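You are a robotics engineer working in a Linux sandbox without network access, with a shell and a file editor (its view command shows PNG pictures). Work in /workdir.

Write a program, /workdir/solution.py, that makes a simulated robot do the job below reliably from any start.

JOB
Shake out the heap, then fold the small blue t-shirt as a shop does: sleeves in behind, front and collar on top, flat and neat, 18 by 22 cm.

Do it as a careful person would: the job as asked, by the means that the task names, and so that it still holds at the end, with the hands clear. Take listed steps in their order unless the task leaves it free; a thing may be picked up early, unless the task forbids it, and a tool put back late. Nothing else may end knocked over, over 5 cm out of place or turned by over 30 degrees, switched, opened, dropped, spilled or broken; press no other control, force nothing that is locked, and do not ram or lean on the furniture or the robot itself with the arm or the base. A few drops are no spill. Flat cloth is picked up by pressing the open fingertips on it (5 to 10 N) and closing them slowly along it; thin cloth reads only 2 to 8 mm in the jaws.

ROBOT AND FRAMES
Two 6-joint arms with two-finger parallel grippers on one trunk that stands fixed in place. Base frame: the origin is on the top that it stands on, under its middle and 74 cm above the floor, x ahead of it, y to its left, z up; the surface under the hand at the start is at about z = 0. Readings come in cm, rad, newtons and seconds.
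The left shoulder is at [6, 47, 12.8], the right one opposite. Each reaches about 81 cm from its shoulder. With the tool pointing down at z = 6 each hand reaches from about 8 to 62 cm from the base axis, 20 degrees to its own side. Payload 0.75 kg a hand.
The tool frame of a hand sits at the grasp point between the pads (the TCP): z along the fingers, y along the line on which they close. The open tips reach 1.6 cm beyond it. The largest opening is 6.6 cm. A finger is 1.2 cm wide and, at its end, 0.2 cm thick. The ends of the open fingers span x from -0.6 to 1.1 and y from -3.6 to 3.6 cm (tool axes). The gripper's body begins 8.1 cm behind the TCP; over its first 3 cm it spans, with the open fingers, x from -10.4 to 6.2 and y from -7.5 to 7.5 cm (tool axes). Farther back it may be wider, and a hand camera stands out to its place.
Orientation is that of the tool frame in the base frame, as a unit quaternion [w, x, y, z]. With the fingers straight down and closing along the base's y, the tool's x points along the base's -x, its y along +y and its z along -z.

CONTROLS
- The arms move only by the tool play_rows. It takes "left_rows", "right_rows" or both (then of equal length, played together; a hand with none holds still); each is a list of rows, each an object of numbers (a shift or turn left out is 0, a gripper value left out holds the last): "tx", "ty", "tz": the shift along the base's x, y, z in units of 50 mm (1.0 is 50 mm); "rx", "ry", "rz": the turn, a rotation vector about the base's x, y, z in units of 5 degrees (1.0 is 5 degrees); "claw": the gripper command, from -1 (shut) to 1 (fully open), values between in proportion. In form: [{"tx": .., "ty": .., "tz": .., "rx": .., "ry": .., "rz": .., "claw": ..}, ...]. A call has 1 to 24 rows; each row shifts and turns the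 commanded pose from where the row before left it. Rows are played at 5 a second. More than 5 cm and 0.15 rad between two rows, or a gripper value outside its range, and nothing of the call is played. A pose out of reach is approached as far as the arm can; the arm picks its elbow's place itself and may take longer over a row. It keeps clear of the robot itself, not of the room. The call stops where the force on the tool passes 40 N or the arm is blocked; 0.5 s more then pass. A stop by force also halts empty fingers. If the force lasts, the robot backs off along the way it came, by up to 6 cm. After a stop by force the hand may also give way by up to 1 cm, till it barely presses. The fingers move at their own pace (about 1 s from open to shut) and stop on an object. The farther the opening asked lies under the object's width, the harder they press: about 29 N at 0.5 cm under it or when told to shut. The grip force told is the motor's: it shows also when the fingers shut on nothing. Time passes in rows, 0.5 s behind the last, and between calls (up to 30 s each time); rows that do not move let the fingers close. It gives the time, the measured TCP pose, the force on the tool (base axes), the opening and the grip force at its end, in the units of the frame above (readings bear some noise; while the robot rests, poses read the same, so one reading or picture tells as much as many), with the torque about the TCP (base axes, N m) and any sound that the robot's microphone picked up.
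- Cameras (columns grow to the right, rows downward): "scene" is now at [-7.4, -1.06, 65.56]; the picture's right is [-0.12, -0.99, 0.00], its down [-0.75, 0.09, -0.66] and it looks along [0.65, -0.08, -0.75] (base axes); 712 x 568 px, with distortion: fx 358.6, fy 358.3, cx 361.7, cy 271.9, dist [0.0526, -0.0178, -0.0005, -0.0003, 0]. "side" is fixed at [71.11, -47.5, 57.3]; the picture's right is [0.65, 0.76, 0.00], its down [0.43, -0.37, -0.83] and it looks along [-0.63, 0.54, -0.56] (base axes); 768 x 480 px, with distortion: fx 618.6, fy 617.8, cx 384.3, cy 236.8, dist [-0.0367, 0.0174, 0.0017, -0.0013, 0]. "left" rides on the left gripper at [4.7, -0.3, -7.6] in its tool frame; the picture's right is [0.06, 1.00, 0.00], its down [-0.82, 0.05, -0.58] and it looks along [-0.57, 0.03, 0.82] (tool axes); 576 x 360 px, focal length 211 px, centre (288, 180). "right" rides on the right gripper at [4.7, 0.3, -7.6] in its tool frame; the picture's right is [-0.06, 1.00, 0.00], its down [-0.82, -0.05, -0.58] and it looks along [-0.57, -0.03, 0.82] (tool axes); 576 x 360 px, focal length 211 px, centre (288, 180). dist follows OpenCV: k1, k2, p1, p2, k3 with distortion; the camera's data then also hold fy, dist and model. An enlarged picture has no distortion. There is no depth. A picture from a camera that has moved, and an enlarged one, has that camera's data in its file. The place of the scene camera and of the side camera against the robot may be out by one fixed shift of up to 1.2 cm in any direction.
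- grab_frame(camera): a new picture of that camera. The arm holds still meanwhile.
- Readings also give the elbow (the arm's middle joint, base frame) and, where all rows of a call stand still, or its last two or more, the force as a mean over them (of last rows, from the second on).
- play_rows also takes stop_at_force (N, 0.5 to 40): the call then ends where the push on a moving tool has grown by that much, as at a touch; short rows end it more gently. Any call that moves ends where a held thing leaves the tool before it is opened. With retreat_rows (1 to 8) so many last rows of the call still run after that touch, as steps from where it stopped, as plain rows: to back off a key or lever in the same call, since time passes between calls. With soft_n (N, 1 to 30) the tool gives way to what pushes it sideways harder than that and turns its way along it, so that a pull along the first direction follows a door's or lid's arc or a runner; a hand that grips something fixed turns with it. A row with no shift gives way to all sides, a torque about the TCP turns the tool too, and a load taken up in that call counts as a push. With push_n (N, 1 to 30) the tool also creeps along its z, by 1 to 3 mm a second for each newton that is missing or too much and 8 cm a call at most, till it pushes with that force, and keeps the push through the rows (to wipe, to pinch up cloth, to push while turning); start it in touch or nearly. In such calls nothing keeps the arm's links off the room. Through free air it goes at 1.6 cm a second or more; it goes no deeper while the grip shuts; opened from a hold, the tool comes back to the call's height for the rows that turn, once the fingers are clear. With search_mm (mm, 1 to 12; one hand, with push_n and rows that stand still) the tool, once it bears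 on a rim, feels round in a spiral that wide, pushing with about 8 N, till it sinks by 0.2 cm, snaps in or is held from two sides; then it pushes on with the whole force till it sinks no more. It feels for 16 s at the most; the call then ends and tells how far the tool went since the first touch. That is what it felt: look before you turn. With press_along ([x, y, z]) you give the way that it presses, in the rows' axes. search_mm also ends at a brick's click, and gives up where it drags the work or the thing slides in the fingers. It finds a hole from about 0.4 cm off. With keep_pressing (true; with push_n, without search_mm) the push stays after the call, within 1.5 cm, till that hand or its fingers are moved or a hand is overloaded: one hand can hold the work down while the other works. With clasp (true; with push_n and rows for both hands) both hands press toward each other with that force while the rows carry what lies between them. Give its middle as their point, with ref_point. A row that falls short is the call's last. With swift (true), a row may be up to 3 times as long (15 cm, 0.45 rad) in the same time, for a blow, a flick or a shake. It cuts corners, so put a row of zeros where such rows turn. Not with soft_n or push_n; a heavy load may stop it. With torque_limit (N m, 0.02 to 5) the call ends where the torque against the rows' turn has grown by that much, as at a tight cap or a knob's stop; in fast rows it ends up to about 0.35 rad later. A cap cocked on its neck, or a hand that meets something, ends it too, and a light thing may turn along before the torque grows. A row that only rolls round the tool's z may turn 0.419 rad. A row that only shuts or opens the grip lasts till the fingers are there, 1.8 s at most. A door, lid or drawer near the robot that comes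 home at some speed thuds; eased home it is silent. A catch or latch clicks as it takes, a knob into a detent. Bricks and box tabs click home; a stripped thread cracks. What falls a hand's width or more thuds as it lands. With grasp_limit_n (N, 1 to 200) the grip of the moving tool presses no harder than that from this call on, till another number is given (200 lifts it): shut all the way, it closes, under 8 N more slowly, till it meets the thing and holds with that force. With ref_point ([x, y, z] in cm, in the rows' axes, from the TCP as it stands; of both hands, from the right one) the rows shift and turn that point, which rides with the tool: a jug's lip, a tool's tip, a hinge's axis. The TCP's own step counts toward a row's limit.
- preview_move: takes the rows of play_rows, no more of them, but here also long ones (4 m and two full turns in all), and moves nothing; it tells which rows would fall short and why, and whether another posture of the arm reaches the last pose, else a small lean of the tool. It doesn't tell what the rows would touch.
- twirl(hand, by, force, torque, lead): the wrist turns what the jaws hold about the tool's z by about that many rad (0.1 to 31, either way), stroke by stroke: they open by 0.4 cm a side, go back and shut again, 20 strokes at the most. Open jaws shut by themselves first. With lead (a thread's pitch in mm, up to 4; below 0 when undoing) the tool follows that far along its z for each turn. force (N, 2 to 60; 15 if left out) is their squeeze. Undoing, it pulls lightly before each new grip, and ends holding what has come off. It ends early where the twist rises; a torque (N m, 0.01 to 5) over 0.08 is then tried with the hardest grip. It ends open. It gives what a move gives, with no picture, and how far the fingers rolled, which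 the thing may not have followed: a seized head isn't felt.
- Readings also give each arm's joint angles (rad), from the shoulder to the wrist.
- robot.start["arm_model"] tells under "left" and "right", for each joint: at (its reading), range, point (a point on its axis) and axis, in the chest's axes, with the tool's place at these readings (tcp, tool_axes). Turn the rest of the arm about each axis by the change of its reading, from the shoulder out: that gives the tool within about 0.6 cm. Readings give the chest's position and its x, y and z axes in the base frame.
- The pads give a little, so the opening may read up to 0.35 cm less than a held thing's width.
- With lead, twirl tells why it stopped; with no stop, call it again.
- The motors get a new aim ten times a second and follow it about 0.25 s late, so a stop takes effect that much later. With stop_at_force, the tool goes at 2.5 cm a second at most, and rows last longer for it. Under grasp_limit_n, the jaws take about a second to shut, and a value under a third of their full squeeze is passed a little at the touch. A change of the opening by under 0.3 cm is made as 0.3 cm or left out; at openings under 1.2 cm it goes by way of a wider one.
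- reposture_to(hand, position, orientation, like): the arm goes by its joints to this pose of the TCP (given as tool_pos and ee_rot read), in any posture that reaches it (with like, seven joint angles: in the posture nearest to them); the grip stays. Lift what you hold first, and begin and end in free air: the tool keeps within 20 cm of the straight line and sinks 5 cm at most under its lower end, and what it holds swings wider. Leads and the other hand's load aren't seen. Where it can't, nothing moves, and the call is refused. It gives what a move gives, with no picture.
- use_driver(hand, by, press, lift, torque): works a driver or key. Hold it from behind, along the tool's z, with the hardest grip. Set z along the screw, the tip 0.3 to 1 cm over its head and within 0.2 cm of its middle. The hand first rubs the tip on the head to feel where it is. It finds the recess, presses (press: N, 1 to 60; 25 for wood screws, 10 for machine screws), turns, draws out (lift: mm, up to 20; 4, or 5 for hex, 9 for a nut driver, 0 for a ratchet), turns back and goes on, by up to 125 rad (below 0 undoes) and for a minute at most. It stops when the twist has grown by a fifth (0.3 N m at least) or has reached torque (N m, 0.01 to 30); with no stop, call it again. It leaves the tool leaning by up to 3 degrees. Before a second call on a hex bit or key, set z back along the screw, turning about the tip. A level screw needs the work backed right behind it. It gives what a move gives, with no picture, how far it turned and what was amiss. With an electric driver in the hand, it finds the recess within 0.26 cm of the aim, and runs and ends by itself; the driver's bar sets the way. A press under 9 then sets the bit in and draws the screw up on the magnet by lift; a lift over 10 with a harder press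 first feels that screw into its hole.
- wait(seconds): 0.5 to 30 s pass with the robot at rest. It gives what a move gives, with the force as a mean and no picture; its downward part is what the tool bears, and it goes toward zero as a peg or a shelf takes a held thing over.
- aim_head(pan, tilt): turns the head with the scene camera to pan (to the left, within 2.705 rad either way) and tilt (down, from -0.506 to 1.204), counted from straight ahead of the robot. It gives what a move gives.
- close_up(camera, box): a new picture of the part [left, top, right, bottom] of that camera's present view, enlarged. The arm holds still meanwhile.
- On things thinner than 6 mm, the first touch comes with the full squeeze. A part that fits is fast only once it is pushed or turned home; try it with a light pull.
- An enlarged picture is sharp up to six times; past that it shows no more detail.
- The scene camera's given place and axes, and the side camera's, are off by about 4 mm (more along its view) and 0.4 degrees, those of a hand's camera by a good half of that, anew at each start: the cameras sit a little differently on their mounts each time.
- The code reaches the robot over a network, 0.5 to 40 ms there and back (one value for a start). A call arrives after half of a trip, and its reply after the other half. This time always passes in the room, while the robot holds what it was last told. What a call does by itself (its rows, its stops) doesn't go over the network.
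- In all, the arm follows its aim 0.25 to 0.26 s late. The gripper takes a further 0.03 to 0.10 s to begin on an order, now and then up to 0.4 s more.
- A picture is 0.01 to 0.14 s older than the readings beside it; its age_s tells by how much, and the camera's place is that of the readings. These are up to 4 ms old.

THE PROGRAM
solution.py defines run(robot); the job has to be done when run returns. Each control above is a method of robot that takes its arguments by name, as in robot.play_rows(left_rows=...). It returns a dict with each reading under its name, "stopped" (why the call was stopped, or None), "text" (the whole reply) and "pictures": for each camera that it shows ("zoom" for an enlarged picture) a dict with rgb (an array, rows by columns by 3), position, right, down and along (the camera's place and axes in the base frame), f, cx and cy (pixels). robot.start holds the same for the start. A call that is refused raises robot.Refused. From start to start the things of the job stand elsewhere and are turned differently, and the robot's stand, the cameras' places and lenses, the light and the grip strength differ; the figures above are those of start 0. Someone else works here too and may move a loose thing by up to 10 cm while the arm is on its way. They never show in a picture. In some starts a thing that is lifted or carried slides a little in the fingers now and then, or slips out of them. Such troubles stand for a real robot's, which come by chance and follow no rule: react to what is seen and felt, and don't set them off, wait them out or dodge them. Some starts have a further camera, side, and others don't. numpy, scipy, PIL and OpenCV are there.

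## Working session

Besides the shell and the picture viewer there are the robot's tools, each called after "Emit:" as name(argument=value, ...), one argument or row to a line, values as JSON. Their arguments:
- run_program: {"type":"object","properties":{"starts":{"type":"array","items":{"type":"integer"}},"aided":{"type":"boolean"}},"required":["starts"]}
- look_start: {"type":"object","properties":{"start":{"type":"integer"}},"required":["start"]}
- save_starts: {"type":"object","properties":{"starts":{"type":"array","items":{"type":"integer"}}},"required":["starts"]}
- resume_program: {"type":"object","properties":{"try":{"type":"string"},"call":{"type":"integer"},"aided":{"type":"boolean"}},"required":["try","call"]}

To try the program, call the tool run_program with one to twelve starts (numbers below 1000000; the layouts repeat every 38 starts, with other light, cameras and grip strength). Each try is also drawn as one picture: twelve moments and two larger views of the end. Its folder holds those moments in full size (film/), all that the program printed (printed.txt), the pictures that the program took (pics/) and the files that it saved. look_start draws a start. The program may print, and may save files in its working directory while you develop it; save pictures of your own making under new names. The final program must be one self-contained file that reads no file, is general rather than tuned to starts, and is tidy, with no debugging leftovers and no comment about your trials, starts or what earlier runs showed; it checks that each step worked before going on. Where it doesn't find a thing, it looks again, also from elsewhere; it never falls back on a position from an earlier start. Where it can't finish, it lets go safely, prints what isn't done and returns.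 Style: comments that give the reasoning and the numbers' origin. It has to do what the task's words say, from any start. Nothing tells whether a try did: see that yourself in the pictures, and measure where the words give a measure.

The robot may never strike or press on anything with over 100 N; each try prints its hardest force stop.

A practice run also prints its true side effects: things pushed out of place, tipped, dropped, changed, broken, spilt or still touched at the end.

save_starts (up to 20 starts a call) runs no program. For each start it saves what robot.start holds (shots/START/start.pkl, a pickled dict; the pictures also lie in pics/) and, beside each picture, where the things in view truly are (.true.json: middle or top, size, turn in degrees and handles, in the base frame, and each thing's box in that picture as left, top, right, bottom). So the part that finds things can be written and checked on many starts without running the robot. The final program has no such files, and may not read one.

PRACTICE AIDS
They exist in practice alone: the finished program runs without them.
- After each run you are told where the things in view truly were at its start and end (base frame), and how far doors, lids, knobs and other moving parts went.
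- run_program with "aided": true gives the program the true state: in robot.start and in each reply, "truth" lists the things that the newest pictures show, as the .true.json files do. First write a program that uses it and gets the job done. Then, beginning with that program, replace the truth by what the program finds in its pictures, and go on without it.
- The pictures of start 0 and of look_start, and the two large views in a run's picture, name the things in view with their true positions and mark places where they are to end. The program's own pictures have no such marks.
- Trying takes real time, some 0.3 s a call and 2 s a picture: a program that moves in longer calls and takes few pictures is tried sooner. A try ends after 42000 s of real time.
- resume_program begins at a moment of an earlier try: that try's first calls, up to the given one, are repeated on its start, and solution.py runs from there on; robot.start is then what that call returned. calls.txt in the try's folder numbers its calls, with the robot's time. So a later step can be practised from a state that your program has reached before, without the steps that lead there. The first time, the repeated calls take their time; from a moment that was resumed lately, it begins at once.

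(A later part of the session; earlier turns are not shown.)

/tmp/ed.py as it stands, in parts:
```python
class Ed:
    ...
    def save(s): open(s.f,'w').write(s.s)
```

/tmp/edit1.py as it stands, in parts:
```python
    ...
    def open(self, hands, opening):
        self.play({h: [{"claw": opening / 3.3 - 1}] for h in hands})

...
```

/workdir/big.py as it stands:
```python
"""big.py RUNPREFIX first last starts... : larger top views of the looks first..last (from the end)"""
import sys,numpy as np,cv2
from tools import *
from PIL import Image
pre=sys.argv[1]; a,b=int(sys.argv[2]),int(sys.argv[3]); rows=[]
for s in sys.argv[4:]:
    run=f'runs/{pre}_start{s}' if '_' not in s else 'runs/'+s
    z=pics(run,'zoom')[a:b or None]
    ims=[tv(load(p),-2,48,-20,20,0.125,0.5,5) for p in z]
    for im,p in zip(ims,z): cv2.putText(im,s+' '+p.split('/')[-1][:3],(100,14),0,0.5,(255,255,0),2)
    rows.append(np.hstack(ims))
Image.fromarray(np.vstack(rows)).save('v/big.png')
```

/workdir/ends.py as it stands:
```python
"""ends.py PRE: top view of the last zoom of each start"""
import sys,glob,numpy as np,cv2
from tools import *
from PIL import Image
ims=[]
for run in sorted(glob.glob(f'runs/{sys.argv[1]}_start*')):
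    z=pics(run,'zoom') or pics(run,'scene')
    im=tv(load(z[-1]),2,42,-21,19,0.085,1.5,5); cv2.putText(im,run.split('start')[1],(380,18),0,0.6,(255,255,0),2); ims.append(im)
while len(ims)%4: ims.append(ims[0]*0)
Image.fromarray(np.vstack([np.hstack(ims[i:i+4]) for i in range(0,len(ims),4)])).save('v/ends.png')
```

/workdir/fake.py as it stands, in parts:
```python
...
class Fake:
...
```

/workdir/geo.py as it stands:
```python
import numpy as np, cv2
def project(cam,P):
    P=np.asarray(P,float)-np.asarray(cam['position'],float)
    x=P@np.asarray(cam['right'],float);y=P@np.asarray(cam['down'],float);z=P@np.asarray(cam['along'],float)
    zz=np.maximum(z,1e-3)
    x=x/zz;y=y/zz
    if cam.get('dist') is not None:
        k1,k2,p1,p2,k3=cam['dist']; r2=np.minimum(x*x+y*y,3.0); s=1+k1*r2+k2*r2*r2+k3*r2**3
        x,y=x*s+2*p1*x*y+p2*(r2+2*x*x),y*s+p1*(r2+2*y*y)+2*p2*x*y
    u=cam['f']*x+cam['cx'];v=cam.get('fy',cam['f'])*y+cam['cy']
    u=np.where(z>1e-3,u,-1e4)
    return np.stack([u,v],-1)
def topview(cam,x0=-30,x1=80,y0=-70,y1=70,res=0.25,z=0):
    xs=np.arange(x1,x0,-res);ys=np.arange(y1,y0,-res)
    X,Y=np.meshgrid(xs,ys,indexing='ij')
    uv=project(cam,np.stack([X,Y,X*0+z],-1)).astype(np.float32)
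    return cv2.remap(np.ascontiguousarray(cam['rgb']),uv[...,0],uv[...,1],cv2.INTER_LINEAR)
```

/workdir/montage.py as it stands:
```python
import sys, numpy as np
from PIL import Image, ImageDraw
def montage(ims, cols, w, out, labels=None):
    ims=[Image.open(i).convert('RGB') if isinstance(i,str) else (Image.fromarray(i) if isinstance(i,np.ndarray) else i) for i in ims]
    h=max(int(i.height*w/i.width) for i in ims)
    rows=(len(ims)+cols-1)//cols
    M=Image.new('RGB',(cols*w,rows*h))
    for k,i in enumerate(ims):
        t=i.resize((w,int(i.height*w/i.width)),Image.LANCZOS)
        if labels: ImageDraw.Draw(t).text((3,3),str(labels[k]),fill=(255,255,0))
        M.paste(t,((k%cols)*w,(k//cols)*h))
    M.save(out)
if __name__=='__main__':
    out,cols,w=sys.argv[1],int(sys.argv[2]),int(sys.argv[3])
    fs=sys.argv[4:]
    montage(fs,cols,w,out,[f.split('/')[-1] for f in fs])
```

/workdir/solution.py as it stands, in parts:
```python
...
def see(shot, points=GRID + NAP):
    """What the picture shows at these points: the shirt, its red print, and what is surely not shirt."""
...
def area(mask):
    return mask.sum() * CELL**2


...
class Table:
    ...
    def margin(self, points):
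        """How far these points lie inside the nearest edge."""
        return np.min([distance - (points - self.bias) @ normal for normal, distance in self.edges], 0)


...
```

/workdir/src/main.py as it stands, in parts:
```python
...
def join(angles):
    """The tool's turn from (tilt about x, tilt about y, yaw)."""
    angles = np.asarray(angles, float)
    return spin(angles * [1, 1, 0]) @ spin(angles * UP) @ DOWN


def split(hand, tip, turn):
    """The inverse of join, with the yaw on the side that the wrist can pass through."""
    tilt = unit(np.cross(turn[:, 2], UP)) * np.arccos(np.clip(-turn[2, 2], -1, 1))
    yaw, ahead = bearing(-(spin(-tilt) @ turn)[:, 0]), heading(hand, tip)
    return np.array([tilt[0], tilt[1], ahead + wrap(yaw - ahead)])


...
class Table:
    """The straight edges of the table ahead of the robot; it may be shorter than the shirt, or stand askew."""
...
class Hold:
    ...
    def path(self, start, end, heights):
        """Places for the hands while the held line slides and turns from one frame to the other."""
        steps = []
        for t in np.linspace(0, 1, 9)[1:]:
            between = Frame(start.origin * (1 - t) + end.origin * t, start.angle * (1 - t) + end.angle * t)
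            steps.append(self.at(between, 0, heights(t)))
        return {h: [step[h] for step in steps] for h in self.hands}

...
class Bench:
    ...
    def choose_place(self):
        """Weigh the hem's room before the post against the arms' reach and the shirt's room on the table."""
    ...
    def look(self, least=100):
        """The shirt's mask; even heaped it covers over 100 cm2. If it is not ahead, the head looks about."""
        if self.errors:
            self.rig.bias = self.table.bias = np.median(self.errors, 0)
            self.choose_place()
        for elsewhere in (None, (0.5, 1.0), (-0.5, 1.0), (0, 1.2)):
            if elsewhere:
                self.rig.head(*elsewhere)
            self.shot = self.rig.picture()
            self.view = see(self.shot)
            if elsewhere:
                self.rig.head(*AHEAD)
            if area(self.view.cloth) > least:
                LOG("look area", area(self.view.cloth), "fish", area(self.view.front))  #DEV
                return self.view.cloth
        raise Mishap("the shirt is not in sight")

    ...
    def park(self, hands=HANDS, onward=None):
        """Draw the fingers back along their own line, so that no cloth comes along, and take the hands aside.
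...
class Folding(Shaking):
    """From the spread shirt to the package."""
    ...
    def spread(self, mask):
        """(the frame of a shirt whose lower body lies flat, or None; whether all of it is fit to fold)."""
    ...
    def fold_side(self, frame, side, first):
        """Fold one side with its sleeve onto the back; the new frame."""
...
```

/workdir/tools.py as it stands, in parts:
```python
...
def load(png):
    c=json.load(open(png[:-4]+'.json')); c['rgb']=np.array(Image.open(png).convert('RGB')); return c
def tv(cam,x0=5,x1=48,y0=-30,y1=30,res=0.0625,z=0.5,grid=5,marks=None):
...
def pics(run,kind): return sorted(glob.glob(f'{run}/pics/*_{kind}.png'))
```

```bash
cd /workdir && python3 - <<'EOF'
import sys; sys.path.insert(0,'/workdir')
import numpy as np, solution as S, fake, os
os.chdir('/tmp')
for run,names in (('021_start1294',('063','080','095')),('021_start1314',('070','085','099'))):
    P=f'/workdir/runs/{run}/pics/'
    f=fake.Fake([P+n+'_scene.png' for n in names],[P+'003_scene.png'])
    if os.path.exists('log.txt'): os.remove('log.txt')
    j=S.Folding(f); j.park(); j.table=S.Table(fake.load(P+'003_scene.png')); j.choose_place(); j.turned_up=7.5*('1314' in run)
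    fr,ready=j.spread(j.look())
    try:
        fr=j.fold_side(fr,1,True); fr=j.fold_side(fr,-1,False)
    except S.Mishap as m: print('mishap',m)
    print(run,ready); print('\n'.join(l.strip()[:110] for l in open('log.txt') if l.startswith(('   !!','side','fold','  to'))))
EOF
```

```text
021_start1294 True
to [27.0, 35.0, 19.0] [27.0, -35.0, 19.0]
to [38.87, 21.47, 4.0] [9.19, 14.89, 4.0]
to [38.67, 22.07, 0.7] [8.39, 15.49, 0.7]
to [7.16, 5.9, 4.3] [38.47, -2.55, 3.9]
to [34.75, -2.38, 3.1] [7.16, 5.9, 2.5]
fold goal [9.1, 0.0] spare 12.96
to [34.55, -6.88, 3.1] [7.16, 5.9, 2.5]
fold goal [9.1, 0.0] spare 2.13
to [34.38, -10.71, 3.1] [7.16, 5.9, 2.5]
to [27.0, 35.0, 19.0] [27.0, -35.0, 19.0]
side done: width 23.94 stray 0.43 lines [12.07, -0.0] [-9.25, -0.28]
to [38.3, -23.45, 4.0] [7.8, -14.08, 4.0]
to [38.5, -23.85, 0.7] [7.6, -14.48, 0.7]
to [6.84, -4.1, 4.3] [39.5, 3.63, 3.9]
to [6.84, -4.1, 2.5] [36.02, 3.64, 3.1]
fold goal [4.52, 0.01] spare 15.72
to [6.84, -4.1, 2.5] [36.03, 8.14, 3.1]
fold goal [4.52, 0.01] spare 14.75
to [6.84, -4.1, 2.5] [36.05, 12.64, 3.1]
to [27.0, 35.0, 19.0] [27.0, -35.0, 19.0]
side done: width 16.72 stray 0.53 lines [7.88, 0.03] [-7.99, -0.02]
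021_start1314 True
to [27.0, 35.0, 19.0] [27.0, -35.0, 19.0]
to [34.43, 23.1, 4.0] [12.65, 16.37, 4.0]
to [34.03, 23.5, 0.7] [12.05, 17.17, 0.7]
to [9.89, 5.97, 4.3] [32.41, -4.12, 3.9]
to [28.91, -3.8, 3.1] [9.89, 5.97, 2.5]
fold goal [9.1, 0.01] spare 14.42
to [28.5, -8.29, 3.1] [9.89, 5.97, 2.5]
fold goal [9.1, 0.01] spare 6.33
to [28.09, -12.77, 3.1] [9.89, 5.97, 2.5]
to [27.0, 35.0, 19.0] [27.0, -35.0, 19.0]
side done: width 25.75 stray 0.26 lines [12.73, 0.01] [-12.4, -0.09]
to [33.38, -19.72, 4.0] [8.93, -13.24, 4.0]
to [33.38, -20.12, 0.7] [8.73, -13.44, 0.7]
to [12.47, 2.32, 4.3] [37.86, -0.99, 3.9]
to [12.47, 2.32, 2.5] [34.08, -0.29, 3.1]
fold goal [3.83, 0.0] spare 11.26
to [12.47, 2.32, 2.5] [34.91, 4.13, 3.1]
fold goal [3.83, 0.0] spare 11.26
to [12.47, 2.32, 2.5] [35.73, 8.56, 3.1]
to [27.0, 35.0, 19.0] [27.0, -35.0, 19.0]
side done: width 16.22 stray 0.42 lines [7.89, 0.01] [-7.72, -0.02]
```

Emit:
run_program(
  starts=[1218,1256,1294,1215,1253,1212,1238,1276,1314,1352,1390,1022],
  aided=true,
)

```text
start 1218: the program ran to its end; ended at 173 s after 121 calls; force stops 0; side effects: none; picture: runs/022_start1218/film.png
truly, at the start (base frame, cm): small blue t-shirt middle [18.6, -25.0, 2.8], its own corners (two of the hem, then the upper outer ends) [[24.2, -28.5, 0.2], [23.9, -19.3, 0.2], [21.8, -15.8, 0.1], [20.5, -34.1, 0.1]], the middle of its top edge [9.6, -20.2, 0.2], 20% lying open
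truly, at the end (base frame, cm): small blue t-shirt middle [20.9, -0.3, 1.5], its own corners (two of the hem, then the upper outer ends) [[15.1, 1.2, 2.4], [12.4, 3.2, 1.7], [17.5, -2.7, 2.8], [20.0, -2.1, 1.6]], the middle of its top edge [10.7, 3.4, 0.2], 27% lying open
The shirt is shaken out and folded.

start 1256: the program ran to its end; ended at 163 s after 129 calls; force stops 0; side effects: none; picture: runs/022_start1256/film.png
truly, at the start (base frame, cm): small blue t-shirt middle [18.6, -25.0, 2.8], its own corners (two of the hem, then the upper outer ends) [[24.2, -28.5, 0.2], [23.9, -19.3, 0.2], [21.8, -15.8, 0.1], [20.5, -34.1, 0.1]], the middle of its top edge [9.6, -20.2, 0.2], 20% lying open
truly, at the end (base frame, cm): small blue t-shirt middle [21.6, 1.2, 1.3], its own corners (two of the hem, then the upper outer ends) [[15.2, 1.8, 1.3], [14.9, 3.6, 0.7], [18.4, -3.2, 1.9], [22.7, -0.1, 0.7]], the middle of its top edge [10.0, 4.5, 0.2], 28% lying open
The shirt is shaken out and folded.

start 1294: the program ran to its end; ended at 184 s after 129 calls; force stops 0; side effects: none; picture: runs/022_start1294/film.png
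truly, at the start (base frame, cm): small blue t-shirt middle [18.6, -25.0, 2.8], its own corners (two of the hem, then the upper outer ends) [[24.2, -28.5, 0.2], [23.9, -19.3, 0.2], [21.8, -15.8, 0.1], [20.5, -34.1, 0.1]], the middle of its top edge [9.6, -20.2, 0.2], 20% lying open
truly, at the end (base frame, cm): small blue t-shirt middle [20.2, 1.2, 1.5], its own corners (two of the hem, then the upper outer ends) [[12.1, 3.7, 2.0], [11.4, 4.9, 1.2], [16.7, 0.5, 2.7], [20.9, 4.4, 1.6]], the middle of its top edge [8.8, 2.9, 1.4], 24% lying open
The shirt is shaken out and folded.

start 1215: the program ran to its end; ended at 161 s after 123 calls; force stops 0; side effects: none; picture: runs/022_start1215/film.png
truly, at the start (base frame, cm): small blue t-shirt middle [12.7, -24.1, 2.8], its own corners (two of the hem, then the upper outer ends) [[18.4, -27.2, 0.2], [17.5, -18.1, 0.2], [15.2, -14.8, 0.1], [15.2, -33.1, 0.1]], the middle of its top edge [3.4, -20.0, 0.2], 20% lying open
truly, at the end (base frame, cm): small blue t-shirt middle [21.4, 2.2, 1.3], its own corners (two of the hem, then the upper outer ends) [[15.6, 6.3, 1.3], [13.1, 6.5, 1.1], [20.0, 0.2, 2.0], [18.4, -4.2, 1.0]], the middle of its top edge [10.6, 5.6, 0.2], 29% lying open
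Not done: it measures 20.3 by 21.7 cm.

start 1253: the program ran to its end; ended at 172 s after 124 calls; force stops 0; side effects: none; picture: runs/022_start1253/film.png
truly, at the start (base frame, cm): small blue t-shirt middle [12.7, -24.1, 2.8], its own corners (two of the hem, then the upper outer ends) [[18.4, -27.2, 0.2], [17.5, -18.1, 0.2], [15.2, -14.8, 0.1], [15.2, -33.1, 0.1]], the middle of its top edge [3.4, -20.0, 0.2], 20% lying open
truly, at the end (base frame, cm): small blue t-shirt middle [21.7, 1.1, 1.3], its own corners (two of the hem, then the upper outer ends) [[16.0, 3.5, 1.5], [14.7, 7.3, 1.3], [17.5, -0.4, 1.0], [21.8, -4.9, 1.1]], the middle of its top edge [11.0, 3.9, 0.2], 28% lying open
The shirt is shaken out and folded.

start 1212: the program ran to its end; ended at 164 s after 121 calls; force stops 0; side effects: none; picture: runs/022_start1212/film.png
truly, at the start (base frame, cm): small blue t-shirt middle [24.5, -19.6, 2.8], its own corners (two of the hem, then the upper outer ends) [[30.1, -23.1, 0.2], [29.8, -13.9, 0.2], [27.7, -10.4, 0.1], [26.4, -28.7, 0.1]], the middle of its top edge [15.6, -14.8, 0.2], 20% lying open
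truly, at the end (base frame, cm): small blue t-shirt middle [22.5, 1.8, 1.5], its own corners (two of the hem, then the upper outer ends) [[15.9, 0.6, 1.9], [12.9, 6.9, 1.0], [22.2, -1.3, 2.0], [22.5, -0.5, 1.6]], the middle of its top edge [11.9, 4.0, 0.6], 26% lying open
The shirt is shaken out and folded.

start 1238: the program ran to its end; ended at 191 s after 144 calls; force stops 0; side effects: none; picture: runs/022_start1238/film.png
truly, at the start (base frame, cm): small blue t-shirt middle [14.7, -20.7, 2.8], its own corners (two of the hem, then the upper outer ends) [[21.2, -20.0, 0.2], [15.3, -13.0, 0.2], [11.5, -11.6, 0.1], [21.8, -26.7, 0.1]], the middle of its top edge [4.6, -22.5, 0.2], 20% lying open
truly, at the end (base frame, cm): small blue t-shirt middle [19.1, 2.0, 1.5], its own corners (two of the hem, then the upper outer ends) [[17.7, 3.5, 0.5], [12.8, 3.8, 1.0], [21.9, 0.7, 3.4], [27.5, -4.3, 1.5]], the middle of its top edge [33.1, -1.8, 0.2], 31% lying open
Not done: it is not folded; the shoulders still hang over the table's edge.

start 1276: the program ran to its end; ended at 189 s after 143 calls; force stops 0; side effects: none; picture: runs/022_start1276/film.png
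truly, at the start (base frame, cm): small blue t-shirt middle [14.7, -20.7, 2.8], its own corners (two of the hem, then the upper outer ends) [[21.2, -20.0, 0.2], [15.3, -13.0, 0.2], [11.5, -11.6, 0.1], [21.8, -26.7, 0.1]], the middle of its top edge [4.6, -22.5, 0.2], 20% lying open
truly, at the end (base frame, cm): small blue t-shirt middle [15.6, 2.3, 1.5], its own corners (two of the hem, then the upper outer ends) [[25.3, 6.7, 1.1], [17.9, 20.0, 0.8], [10.0, 15.2, 1.3], [11.8, -18.9, 0.3]], the middle of its top edge [19.9, 1.8, 1.1], 38% lying open
truly, parts that move: green gift box left front ear turns from 90 (shut) to 0 (open) degrees: -0 at the start, -0 to -0 on the way, -0 at the end; green gift box front wall turns from 90 (shut) to 0 (open) degrees: 0 at the start, 0 to 0 on the way, 0 at the end; green gift box right front ear turns from 90 (shut) to 0 (open) degrees: -0 at the start, -0 to -0 on the way, -0 at the end
Not done: it is not folded; the hem was not found.

start 1314: the program ran to its end; ended at 171 s after 134 calls; force stops 0; side effects: none; picture: runs/022_start1314/film.png
truly, at the start (base frame, cm): small blue t-shirt middle [14.7, -20.7, 2.8], its own corners (two of the hem, then the upper outer ends) [[21.2, -20.0, 0.2], [15.3, -13.0, 0.2], [11.5, -11.6, 0.1], [21.8, -26.7, 0.1]], the middle of its top edge [4.6, -22.5, 0.2], 20% lying open
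truly, at the end (base frame, cm): small blue t-shirt middle [19.4, 3.9, 1.5], its own corners (two of the hem, then the upper outer ends) [[21.8, 4.4, 1.3], [16.8, 5.5, 1.7], [20.5, 3.6, 2.1], [19.6, -1.9, 0.9]], the middle of its top edge [8.6, 7.1, 0.2], 26% lying open
Not done: it measures 19.6 by 20.3 cm; its outline is not square.

start 1352: the program ran to its end; ended at 173 s after 130 calls; force stops 0; side effects: child tee is still touched; picture: runs/022_start1352/film.png
truly, at the start (base frame, cm): small blue t-shirt middle [14.7, -20.7, 2.8], its own corners (two of the hem, then the upper outer ends) [[21.2, -20.0, 0.2], [15.3, -13.0, 0.2], [11.5, -11.6, 0.1], [21.8, -26.7, 0.1]], the middle of its top edge [4.6, -22.5, 0.2], 20% lying open
truly, at the end (base frame, cm): small blue t-shirt middle [18.4, 0.7, 1.6], its own corners (two of the hem, then the upper outer ends) [[21.6, 2.0, 1.9], [21.1, 5.2, 1.8], [15.6, -0.7, 2.8], [18.5, -6.8, 1.6]], the middle of its top edge [5.8, 3.0, 0.2], 28% lying open
Not done: it touches the post.

start 1390: the program ran to its end; ended at 185 s after 144 calls; force stops 0; side effects: child tee is still touched; picture: runs/022_start1390/film.png
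truly, at the start (base frame, cm): small blue t-shirt middle [14.7, -20.7, 2.8], its own corners (two of the hem, then the upper outer ends) [[21.2, -20.0, 0.2], [15.3, -13.0, 0.2], [11.5, -11.6, 0.1], [21.8, -26.7, 0.1]], the middle of its top edge [4.6, -22.5, 0.2], 20% lying open
truly, at the end (base frame, cm): small blue t-shirt middle [8.6, 0.4, 1.9], its own corners (two of the hem, then the upper outer ends) [[20.8, -16.8, 0.3], [8.2, -15.2, 0.7], [6.3, 4.0, 5.0], [5.3, 10.1, 0.8]], the middle of its top edge [12.9, 12.7, 0.2], 31% lying open
Not done: it is not folded; the hem was not found.

start 1022: the program ran to its end; ended at 163 s after 123 calls; force stops 0; side effects: none; picture: runs/022_start1022/film.png
truly, at the start (base frame, cm): small blue t-shirt middle [24.5, -19.6, 2.8], its own corners (two of the hem, then the upper outer ends) [[30.1, -23.1, 0.2], [29.8, -13.9, 0.2], [27.7, -10.4, 0.1], [26.4, -28.7, 0.1]], the middle of its top edge [15.6, -14.8, 0.2], 20% lying open
truly, at the end (base frame, cm): small blue t-shirt middle [20.7, 4.4, 1.4], its own corners (two of the hem, then the upper outer ends) [[12.8, 3.5, 1.9], [11.1, 6.0, 0.7], [18.7, 0.8, 2.1], [22.3, 1.2, 1.0]], the middle of its top edge [9.8, 6.4, 0.4], 26% lying open
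The shirt is shaken out and folded.
```

```bash
cd /workdir && cp src/main.py src/main_022.py && python3 ends.py 022 && python3 big.py 022 -6 -1 1218 1256 1294 1215 1253 && for s in 1218 1256 1294 1215 1253 1212 1022 1238 1276 1314 1352 1390; do echo $s $(grep '^VARIANT\|^hauled\|^RESULT\|^MISHAP\|TURN' runs/022_start$s/log.txt | cut -c1-70); done
```

```text
1218 VARIANT {'lift': 6} hauled: length 32.92 depth 34.0 RESULT 18.28 21.7 fill 0.96 fish 35.68 post 8.42
1256 VARIANT {'lift': 9} hauled: length 33.82 depth 34.0 RESULT 18.96 22.55 fill 0.97 fish 34.28 post 8.8
1294 VARIANT {'lift': 9} hauled: length 33.96 depth 34.6 RESULT 17.24 20.78 fill 0.95 fish 33.36 post 8.88
1215 VARIANT {'lift': 6} hauled: length 33.75 depth 33.8 RESULT 20.27 21.74 fill 0.95 fish 36.8 post 8.61
1253 VARIANT {'lift': 9} hauled: length 32.38 depth 34.2 RESULT 18.54 21.91 fill 0.95 fish 28.12 post 9.42
1212 VARIANT {'lift': 6} hauled: length 37.76 depth 38.0 RESULT 18.01 20.91 fill 0.97 fish 27.6 post 11.2
1022 VARIANT {} hauled: length 37.92 depth 38.6 RESULT 17.93 21.26 fill 0.96 fish 37.36 post 8.79
1238 VARIANT {'lift': 6, 'extra': 1} TURN TURNUP hauled: length 27.76 depth 25.6 MISHAP the shoulders still hang over the table's edge
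1276 VARIANT {'lift': 9, 'extra': 1} TURNUP hauled: length 27.31 depth 25.8 MISHAP the shoulders still hang over the table's edge MISHAP the hem was not found
1314 VARIANT {'lift': 6} TURNUP hauled: length 25.85 depth 25.2 RESULT 19.62 20.28 fill 0.92 fish 33.04 post 5.92
1352 VARIANT {'lift': 9} TURNUP hauled: length 25.49 depth 26.2 RESULT 19.19 22.1 fill 0.95 fish 32.6 post 5.2
1390 VARIANT {'lift': 6, 'extra': 1} TURNUP hauled: length 30.42 depth 28.4 MISHAP the shoulders still hang over the table's edge MISHAP the hem was not found
```

View /workdir/v/big.png

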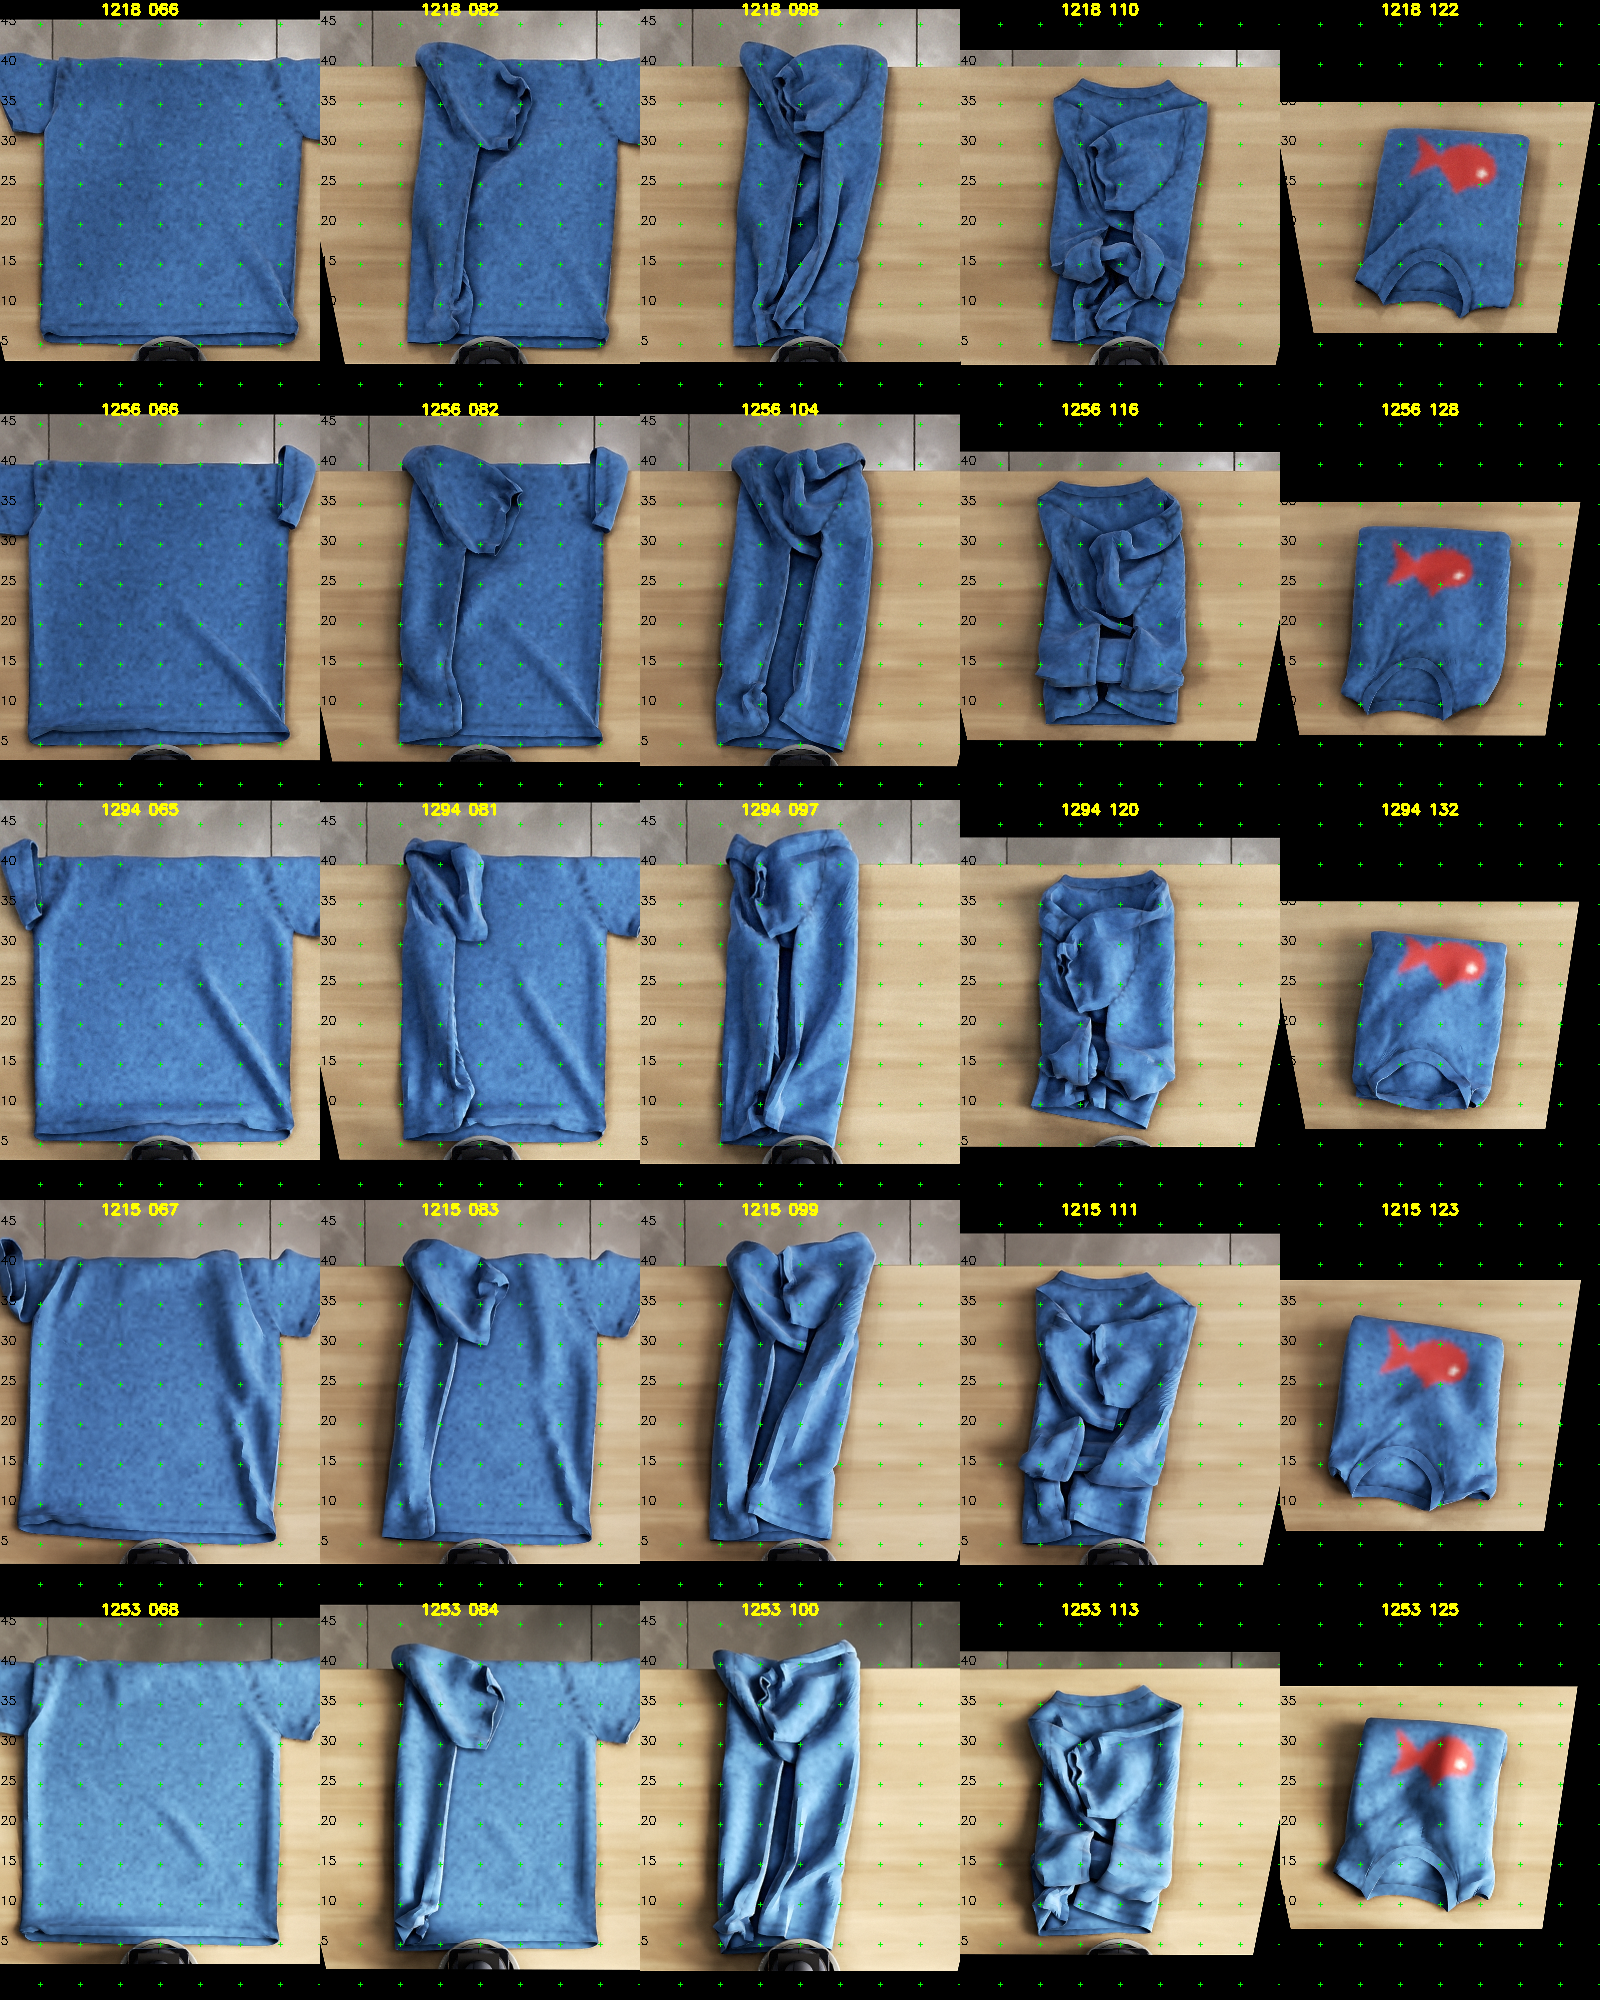

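```bash
cd /workdir && cat > big2.py <<'EOF'
"""big2.py runs... : top views of the looks from the first fold on"""
import sys,re,numpy as np,cv2
from tools import *
from PIL import Image
rows=[]
for s in sys.argv[1:]:
    run='runs/'+s; L=open(run+'/log.txt').read()
    k=L[:L.index('== fold')].count('look area')-1
    z=pics(run,'zoom')[k:k+5]
    ims=[tv(load(p),-2,42,-20,20,0.125,0.5,5) for p in z]
    for im,p in zip(ims,z): cv2.putText(im,s+' '+p.split('/')[-1][:3],(100,14),0,0.5,(255,255,0),2)
    rows.append(np.hstack(ims+[ims[0]*0]*(5-len(ims))))
Image.fromarray(np.vstack(rows)).save('v/big.png')
EOF
python3 big2.py 022_start1238 022_start1276 022_start1390 022_start1314 022_start1352; for s in 1238 1276 1390 1314 1352; do echo $s; grep 'spread?.*low 1.0' runs/022_start$s/log.txt | cut -c1-80;  sed -n '/== fold/,/MISHAP\|RESULT/p' runs/022_start$s/log.txt | grep '^fold\|^side done\|^hauled\|^across\|^pinch'  | cut -c1-130; done
```

```text
1238
spread? [7.07, -1.19, 0.0] -5.82 width 32.18 length 31.41 low 1.0 high 1.0 sleev
pinch {'left': [33.6, 18.1], 'right': [11.9, 14.3]} cost 0
fold goal [9.1, 0.01] spare 0.06
side done: width 26.03 stray 0.28 lines [12.93, 0.0] [-13.33, 0.02]
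pinch {'right': [33.4, -21.5], 'left': [10.4, -16.2]} cost 0
fold goal [3.73, 0.0] spare -0.12
side done: width 16.15 stray 0.2 lines [7.88, 0.01] [-7.79, -0.01]
pinch {'left': [27.5, 6.1], 'right': [23.1, -6.7]} cost 0
hauled: length 27.76 depth 25.6
1276
spread? [7.32, 0.87, 0.0] -1.82 width 32.18 length 30.62 low 1.0 high 1.0 sleeve
pinch {'left': [33.5, 19.3], 'right': [11.2, 16.4]} cost 0
fold goal [9.1, 0.01] spare 0.41
side done: width 25.86 stray 0.23 lines [12.87, 0.0] [-12.67, -0.06]
pinch {'right': [33.6, -18.7], 'left': [9.6, -13.9]} cost 0
fold goal [3.73, 0.01] spare 0.81
side done: width 16.86 stray 0.19 lines [8.24, 0.01] [-8.15, -0.01]
pinch {'left': [26.6, 9.1], 'right': [23.5, -4.8]} cost 0
hauled: length 27.31 depth 25.8
1390
spread? [7.18, 0.54, 0.0] -3.28 width 31.83 length 30.01 low 1.0 high 1.0 sleeve
pinch {'left': [33.5, 22.9], 'right': [11.6, 16.0]} cost 0
fold goal [9.1, 0.01] spare 0.26
side done: width 24.16 stray 0.23 lines [11.73, 0.02] [-9.47, -0.27]
pinch {'right': [33.5, -19.4], 'left': [8.8, -14.1]} cost 0
fold goal [4.88, -0.0] spare 1.03
fold goal [4.88, -0.0] spare 0.23
side done: width 17.72 stray 0.17 lines [8.85, -0.01] [-8.87, 0.01]
pinch {'left': [21.7, 7.3], 'right': [22.3, -7.7]} cost 0
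hauled: length 30.42 depth 28.4
1314
spread? [6.67, -0.09, 0.0] -6.09 width 32.04 length 31.0 low 1.0 high 1.0 sleeve
pinch {'left': [33.4, 16.7], 'right': [10.6, 15.4]} cost 0
fold goal [9.1, 0.01] spare 0.36
side done: width 25.67 stray 0.2 lines [12.71, 0.0] [-11.86, -0.12]
pinch {'right': [33.0, -21.6], 'left': [9.3, -14.6]} cost 0
fold goal [3.89, 0.0] spare 0.2
side done: width 16.51 stray 0.37 lines [8.1, 0.0] [-8.0, -0.01]
pinch {'left': [28.2, 7.3], 'right': [23.7, -5.9]} cost 0
hauled: length 25.85 depth 25.2
pinch {'left': [30.4, 6.0], 'right': [27.1, -8.0]} cost 0
across: length 25.85 spots [[18.83, 6.13], [19.91, -7.25]] part 0.6 pull 20.85 hem [8.21, 6.7, 0.0]
1352
spread? [6.96, -0.53, 0.0] -6.71 width 32.28 length 30.87 low 1.0 high 1.0 sleev
pinch {'left': [33.4, 20.3], 'right': [11.1, 15.0]} cost 0
fold goal [9.1, 0.01] spare -0.01
side done: width 25.29 stray 0.22 lines [12.4, 0.01] [-11.91, -0.12]
pinch {'right': [32.6, -22.4], 'left': [8.2, -15.4]} cost 0
fold goal [4.17, 0.0] spare 0.2
side done: width 16.5 stray 0.2 lines [8.53, -0.03] [-8.58, 0.03]
pinch {'left': [25.7, 6.0], 'right': [22.2, -7.4]} cost 0
hauled: length 25.49 depth 26.2
pinch {'left': [30.6, 3.3], 'right': [26.8, -10.0]} cost 0
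across: length 25.49 spots [[20.56, 5.01], [20.07, -8.17]] part 0.6 pull 22.21 hem [7.3, 3.56, 0.0]
```

View /workdir/v/big.png

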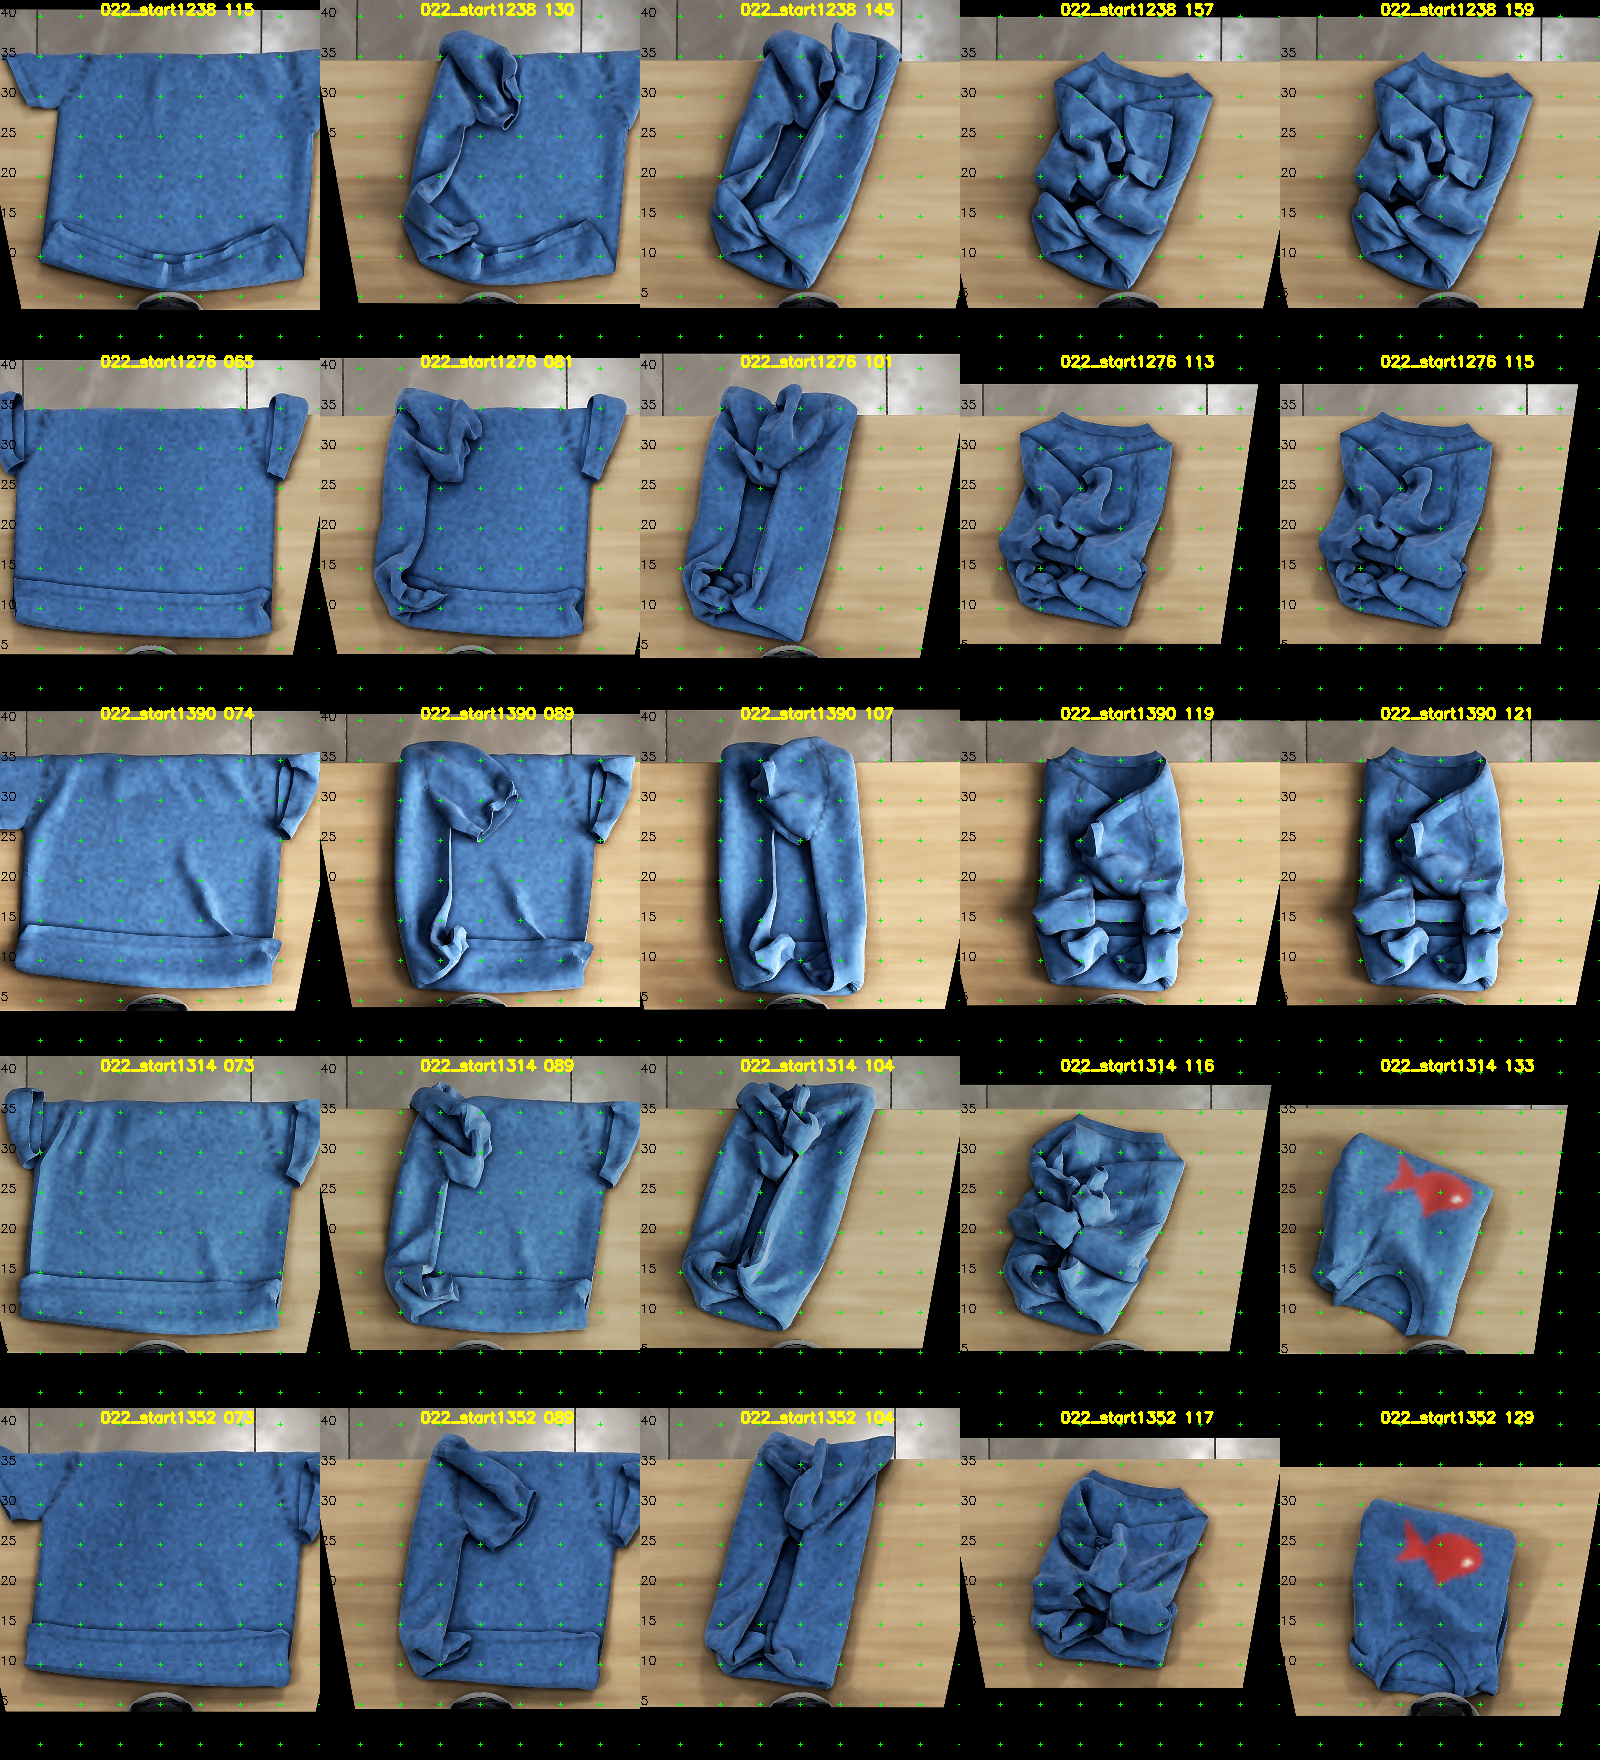

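```bash
cd /workdir && python3 - <<'EOF'
import re,glob,sys,numpy as np
sys.path.insert(0,'/workdir')
import solution as S
from tools import *
for run in sorted(glob.glob('runs/02[012]_start*')):
    L=open(run+'/log.txt').read()
    if 'hauled' not in L: continue
    k=L[:L.index('== fold')].count('look area')-1
    z=[p for p in pics(run,'zoom')[k:k+5]]
    T=S.Table(load(run+'/pics/003_scene.png'))
    over=[]
    for p in z[2:4]:
        n=int(p.split('/')[-1][:3])-1
        m=S.see(load(f'{run}/pics/{n:03d}_scene.png')).cloth
        over.append(round(S.area(m&(T.margin(S.GRID)<0)),1))
    F=L[L.index('== fold'):].split('\n'); ws=[]; want=False
    for l in F:
        if l.startswith('pinch'): want=True
        m=re.findall(r'([LR]) \[[^]]*\] F\S+ \S+ \S+ w(\S+) g(\S+)',l)
        if want and m and float(m[0][2])>5: ws.append(' '.join(a+b for a,b,c in m)); want=False
    a=re.search(r'hauled: length (\S+) depth (\S+)',L).groups()
    g=[l for l in F if l.startswith('side done')][0].split()[3]
    print(run[5:],'TURNUP' in L,'over',over,'len-depth',round(float(a[0])-float(a[1]),1),'w1',g,ws[:2])
EOF
```

```text
020_start1022 False over [np.float64(19.6), np.float64(0.0)] len-depth -4.0 w1 24.48 ['L0.24 R0.2', 'R0.36 L0.31']
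020_start1025 False over [np.float64(34.6), np.float64(0.0)] len-depth -2.8 w1 25.44 ['L0.23 R0.2', 'R0.27 L0.31']
020_start1028 False over [np.float64(32.8), np.float64(0.0)] len-depth -2.4 w1 24.1 ['L0.25 R0.21', 'R0.25 L0.25']
020_start1048 True over [np.float64(24.3), np.float64(0.0)] len-depth -1.6 w1 24.92 ['L0.24 R0.36', 'R0.33 L0.27']
020_start1086 True over [np.float64(50.2), np.float64(0.0)] len-depth -2.0 w1 26.92 ['L0.25 R0.38', 'R0.25 L0.38']
020_start1124 True over [np.float64(37.4), np.float64(0.0)] len-depth -1.5 w1 25.66 ['L0.2 R0.24', 'R0.32 L0.44']
020_start1200 True over [np.float64(45.9), np.float64(0.0)] len-depth -1.3 w1 25.89 ['L0.3 R0.27', 'R0.27 L0.34']
021_start1212 False over [np.float64(19.9), np.float64(0.0)] len-depth -3.8 w1 24.74 ['L0.41 R0.2', 'R0.24 L0.24']
021_start1215 False over [np.float64(27.7), np.float64(0.0)] len-depth -4.0 w1 23.75 ['L0.4 R0.2', 'R0.32 L0.32']
021_start1218 False over [np.float64(36.2), np.float64(0.0)] len-depth -3.8 w1 24.19 ['L0.26 R0.22', 'R0.36 L0.28']
021_start1238 True over [np.float64(44.2), np.float64(0.0)] len-depth -1.4 w1 26.78 ['L0.23 R0.36', 'R0.27 L0.36']
021_start1253 False over [np.float64(23.8), np.float64(0.0)] len-depth -3.6 w1 23.84 ['L0.24 R0.2', 'R0.22 L0.31']
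021_start1256 False over [np.float64(36.0), np.float64(0.0)] len-depth -3.4 w1 23.34 ['L0.36 R0.26', 'R0.31 L0.29']
021_start1276 True over [np.float64(30.9), np.float64(0.0)] len-depth -1.7 w1 26.06 ['L0.32 R0.22', 'R0.4 L0.22']
021_start1294 False over [np.float64(24.7), np.float64(0.0)] len-depth -2.7 w1 23.94 ['L0.23 R0.23', 'R0.31 L0.29']
021_start1314 True over [np.float64(24.9), np.float64(0.0)] len-depth -2.9 w1 25.75 ['L0.19 R0.36', 'R0.19 L0.36']
021_start1352 True over [np.float64(27.9), np.float64(0.0)] len-depth -2.2 w1 25.98 ['L0.3 R0.3', 'R0.21 L0.23']
021_start1390 True over [np.float64(44.2), np.float64(0.0)] len-depth -1.8 w1 25.92 ['L0.2 R0.23', 'R0.3 L0.36']
022_start1022 False over [np.float64(22.9), np.float64(0.0)] len-depth -0.7 w1 25.76 ['L0.27 R0.2', 'R0.26 L0.27']
022_start1212 False over [np.float64(20.1), np.float64(0.0)] len-depth -0.2 w1 25.26 ['L0.27 R0.22', 'R0.24 L0.19']
022_start1215 False over [np.float64(42.8), np.float64(0.0)] len-depth -0.0 w1 24.84 ['L0.3 R0.22', 'R0.26 L0.28']
022_start1218 False over [np.float64(37.5), np.float64(0.0)] len-depth -1.1 w1 24.79 ['L0.25 R0.21', 'R0.26 L0.33']
022_start1238 True over [np.float64(47.7), np.float64(0.8)] len-depth 2.2 w1 26.03 ['L0.25 R0.23', 'R0.29 L0.36']
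022_start1253 False over [np.float64(30.2), np.float64(0.0)] len-depth -1.8 w1 24.9 ['L0.26 R0.2', 'R0.26 L0.29']
022_start1256 False over [np.float64(42.2), np.float64(0.0)] len-depth -0.2 w1 24.79 ['L0.21 R0.21', 'R0.36']
022_start1276 True over [np.float64(43.5), np.float64(0.1)] len-depth 1.5 w1 25.86 ['L0.32 R0.32', 'R0.0 L0.32']
022_start1294 False over [np.float64(49.8), np.float64(0.0)] len-depth -0.6 w1 25.14 ['L0.36 R0.19', 'R0.3 L0.28']
022_start1314 True over [np.float64(42.4), np.float64(0.0)] len-depth 0.7 w1 25.67 ['L0.34 R0.27', 'R0.36 L0.4']
022_start1352 True over [np.float64(34.6), np.float64(0.0)] len-depth -0.7 w1 25.29 ['L0.25 R0.35', 'R0.37 L0.3']
022_start1390 True over [np.float64(35.3), np.float64(11.2)] len-depth 2.0 w1 24.16 ['L0.28 R0.38', 'R0.35 L0.31']
```

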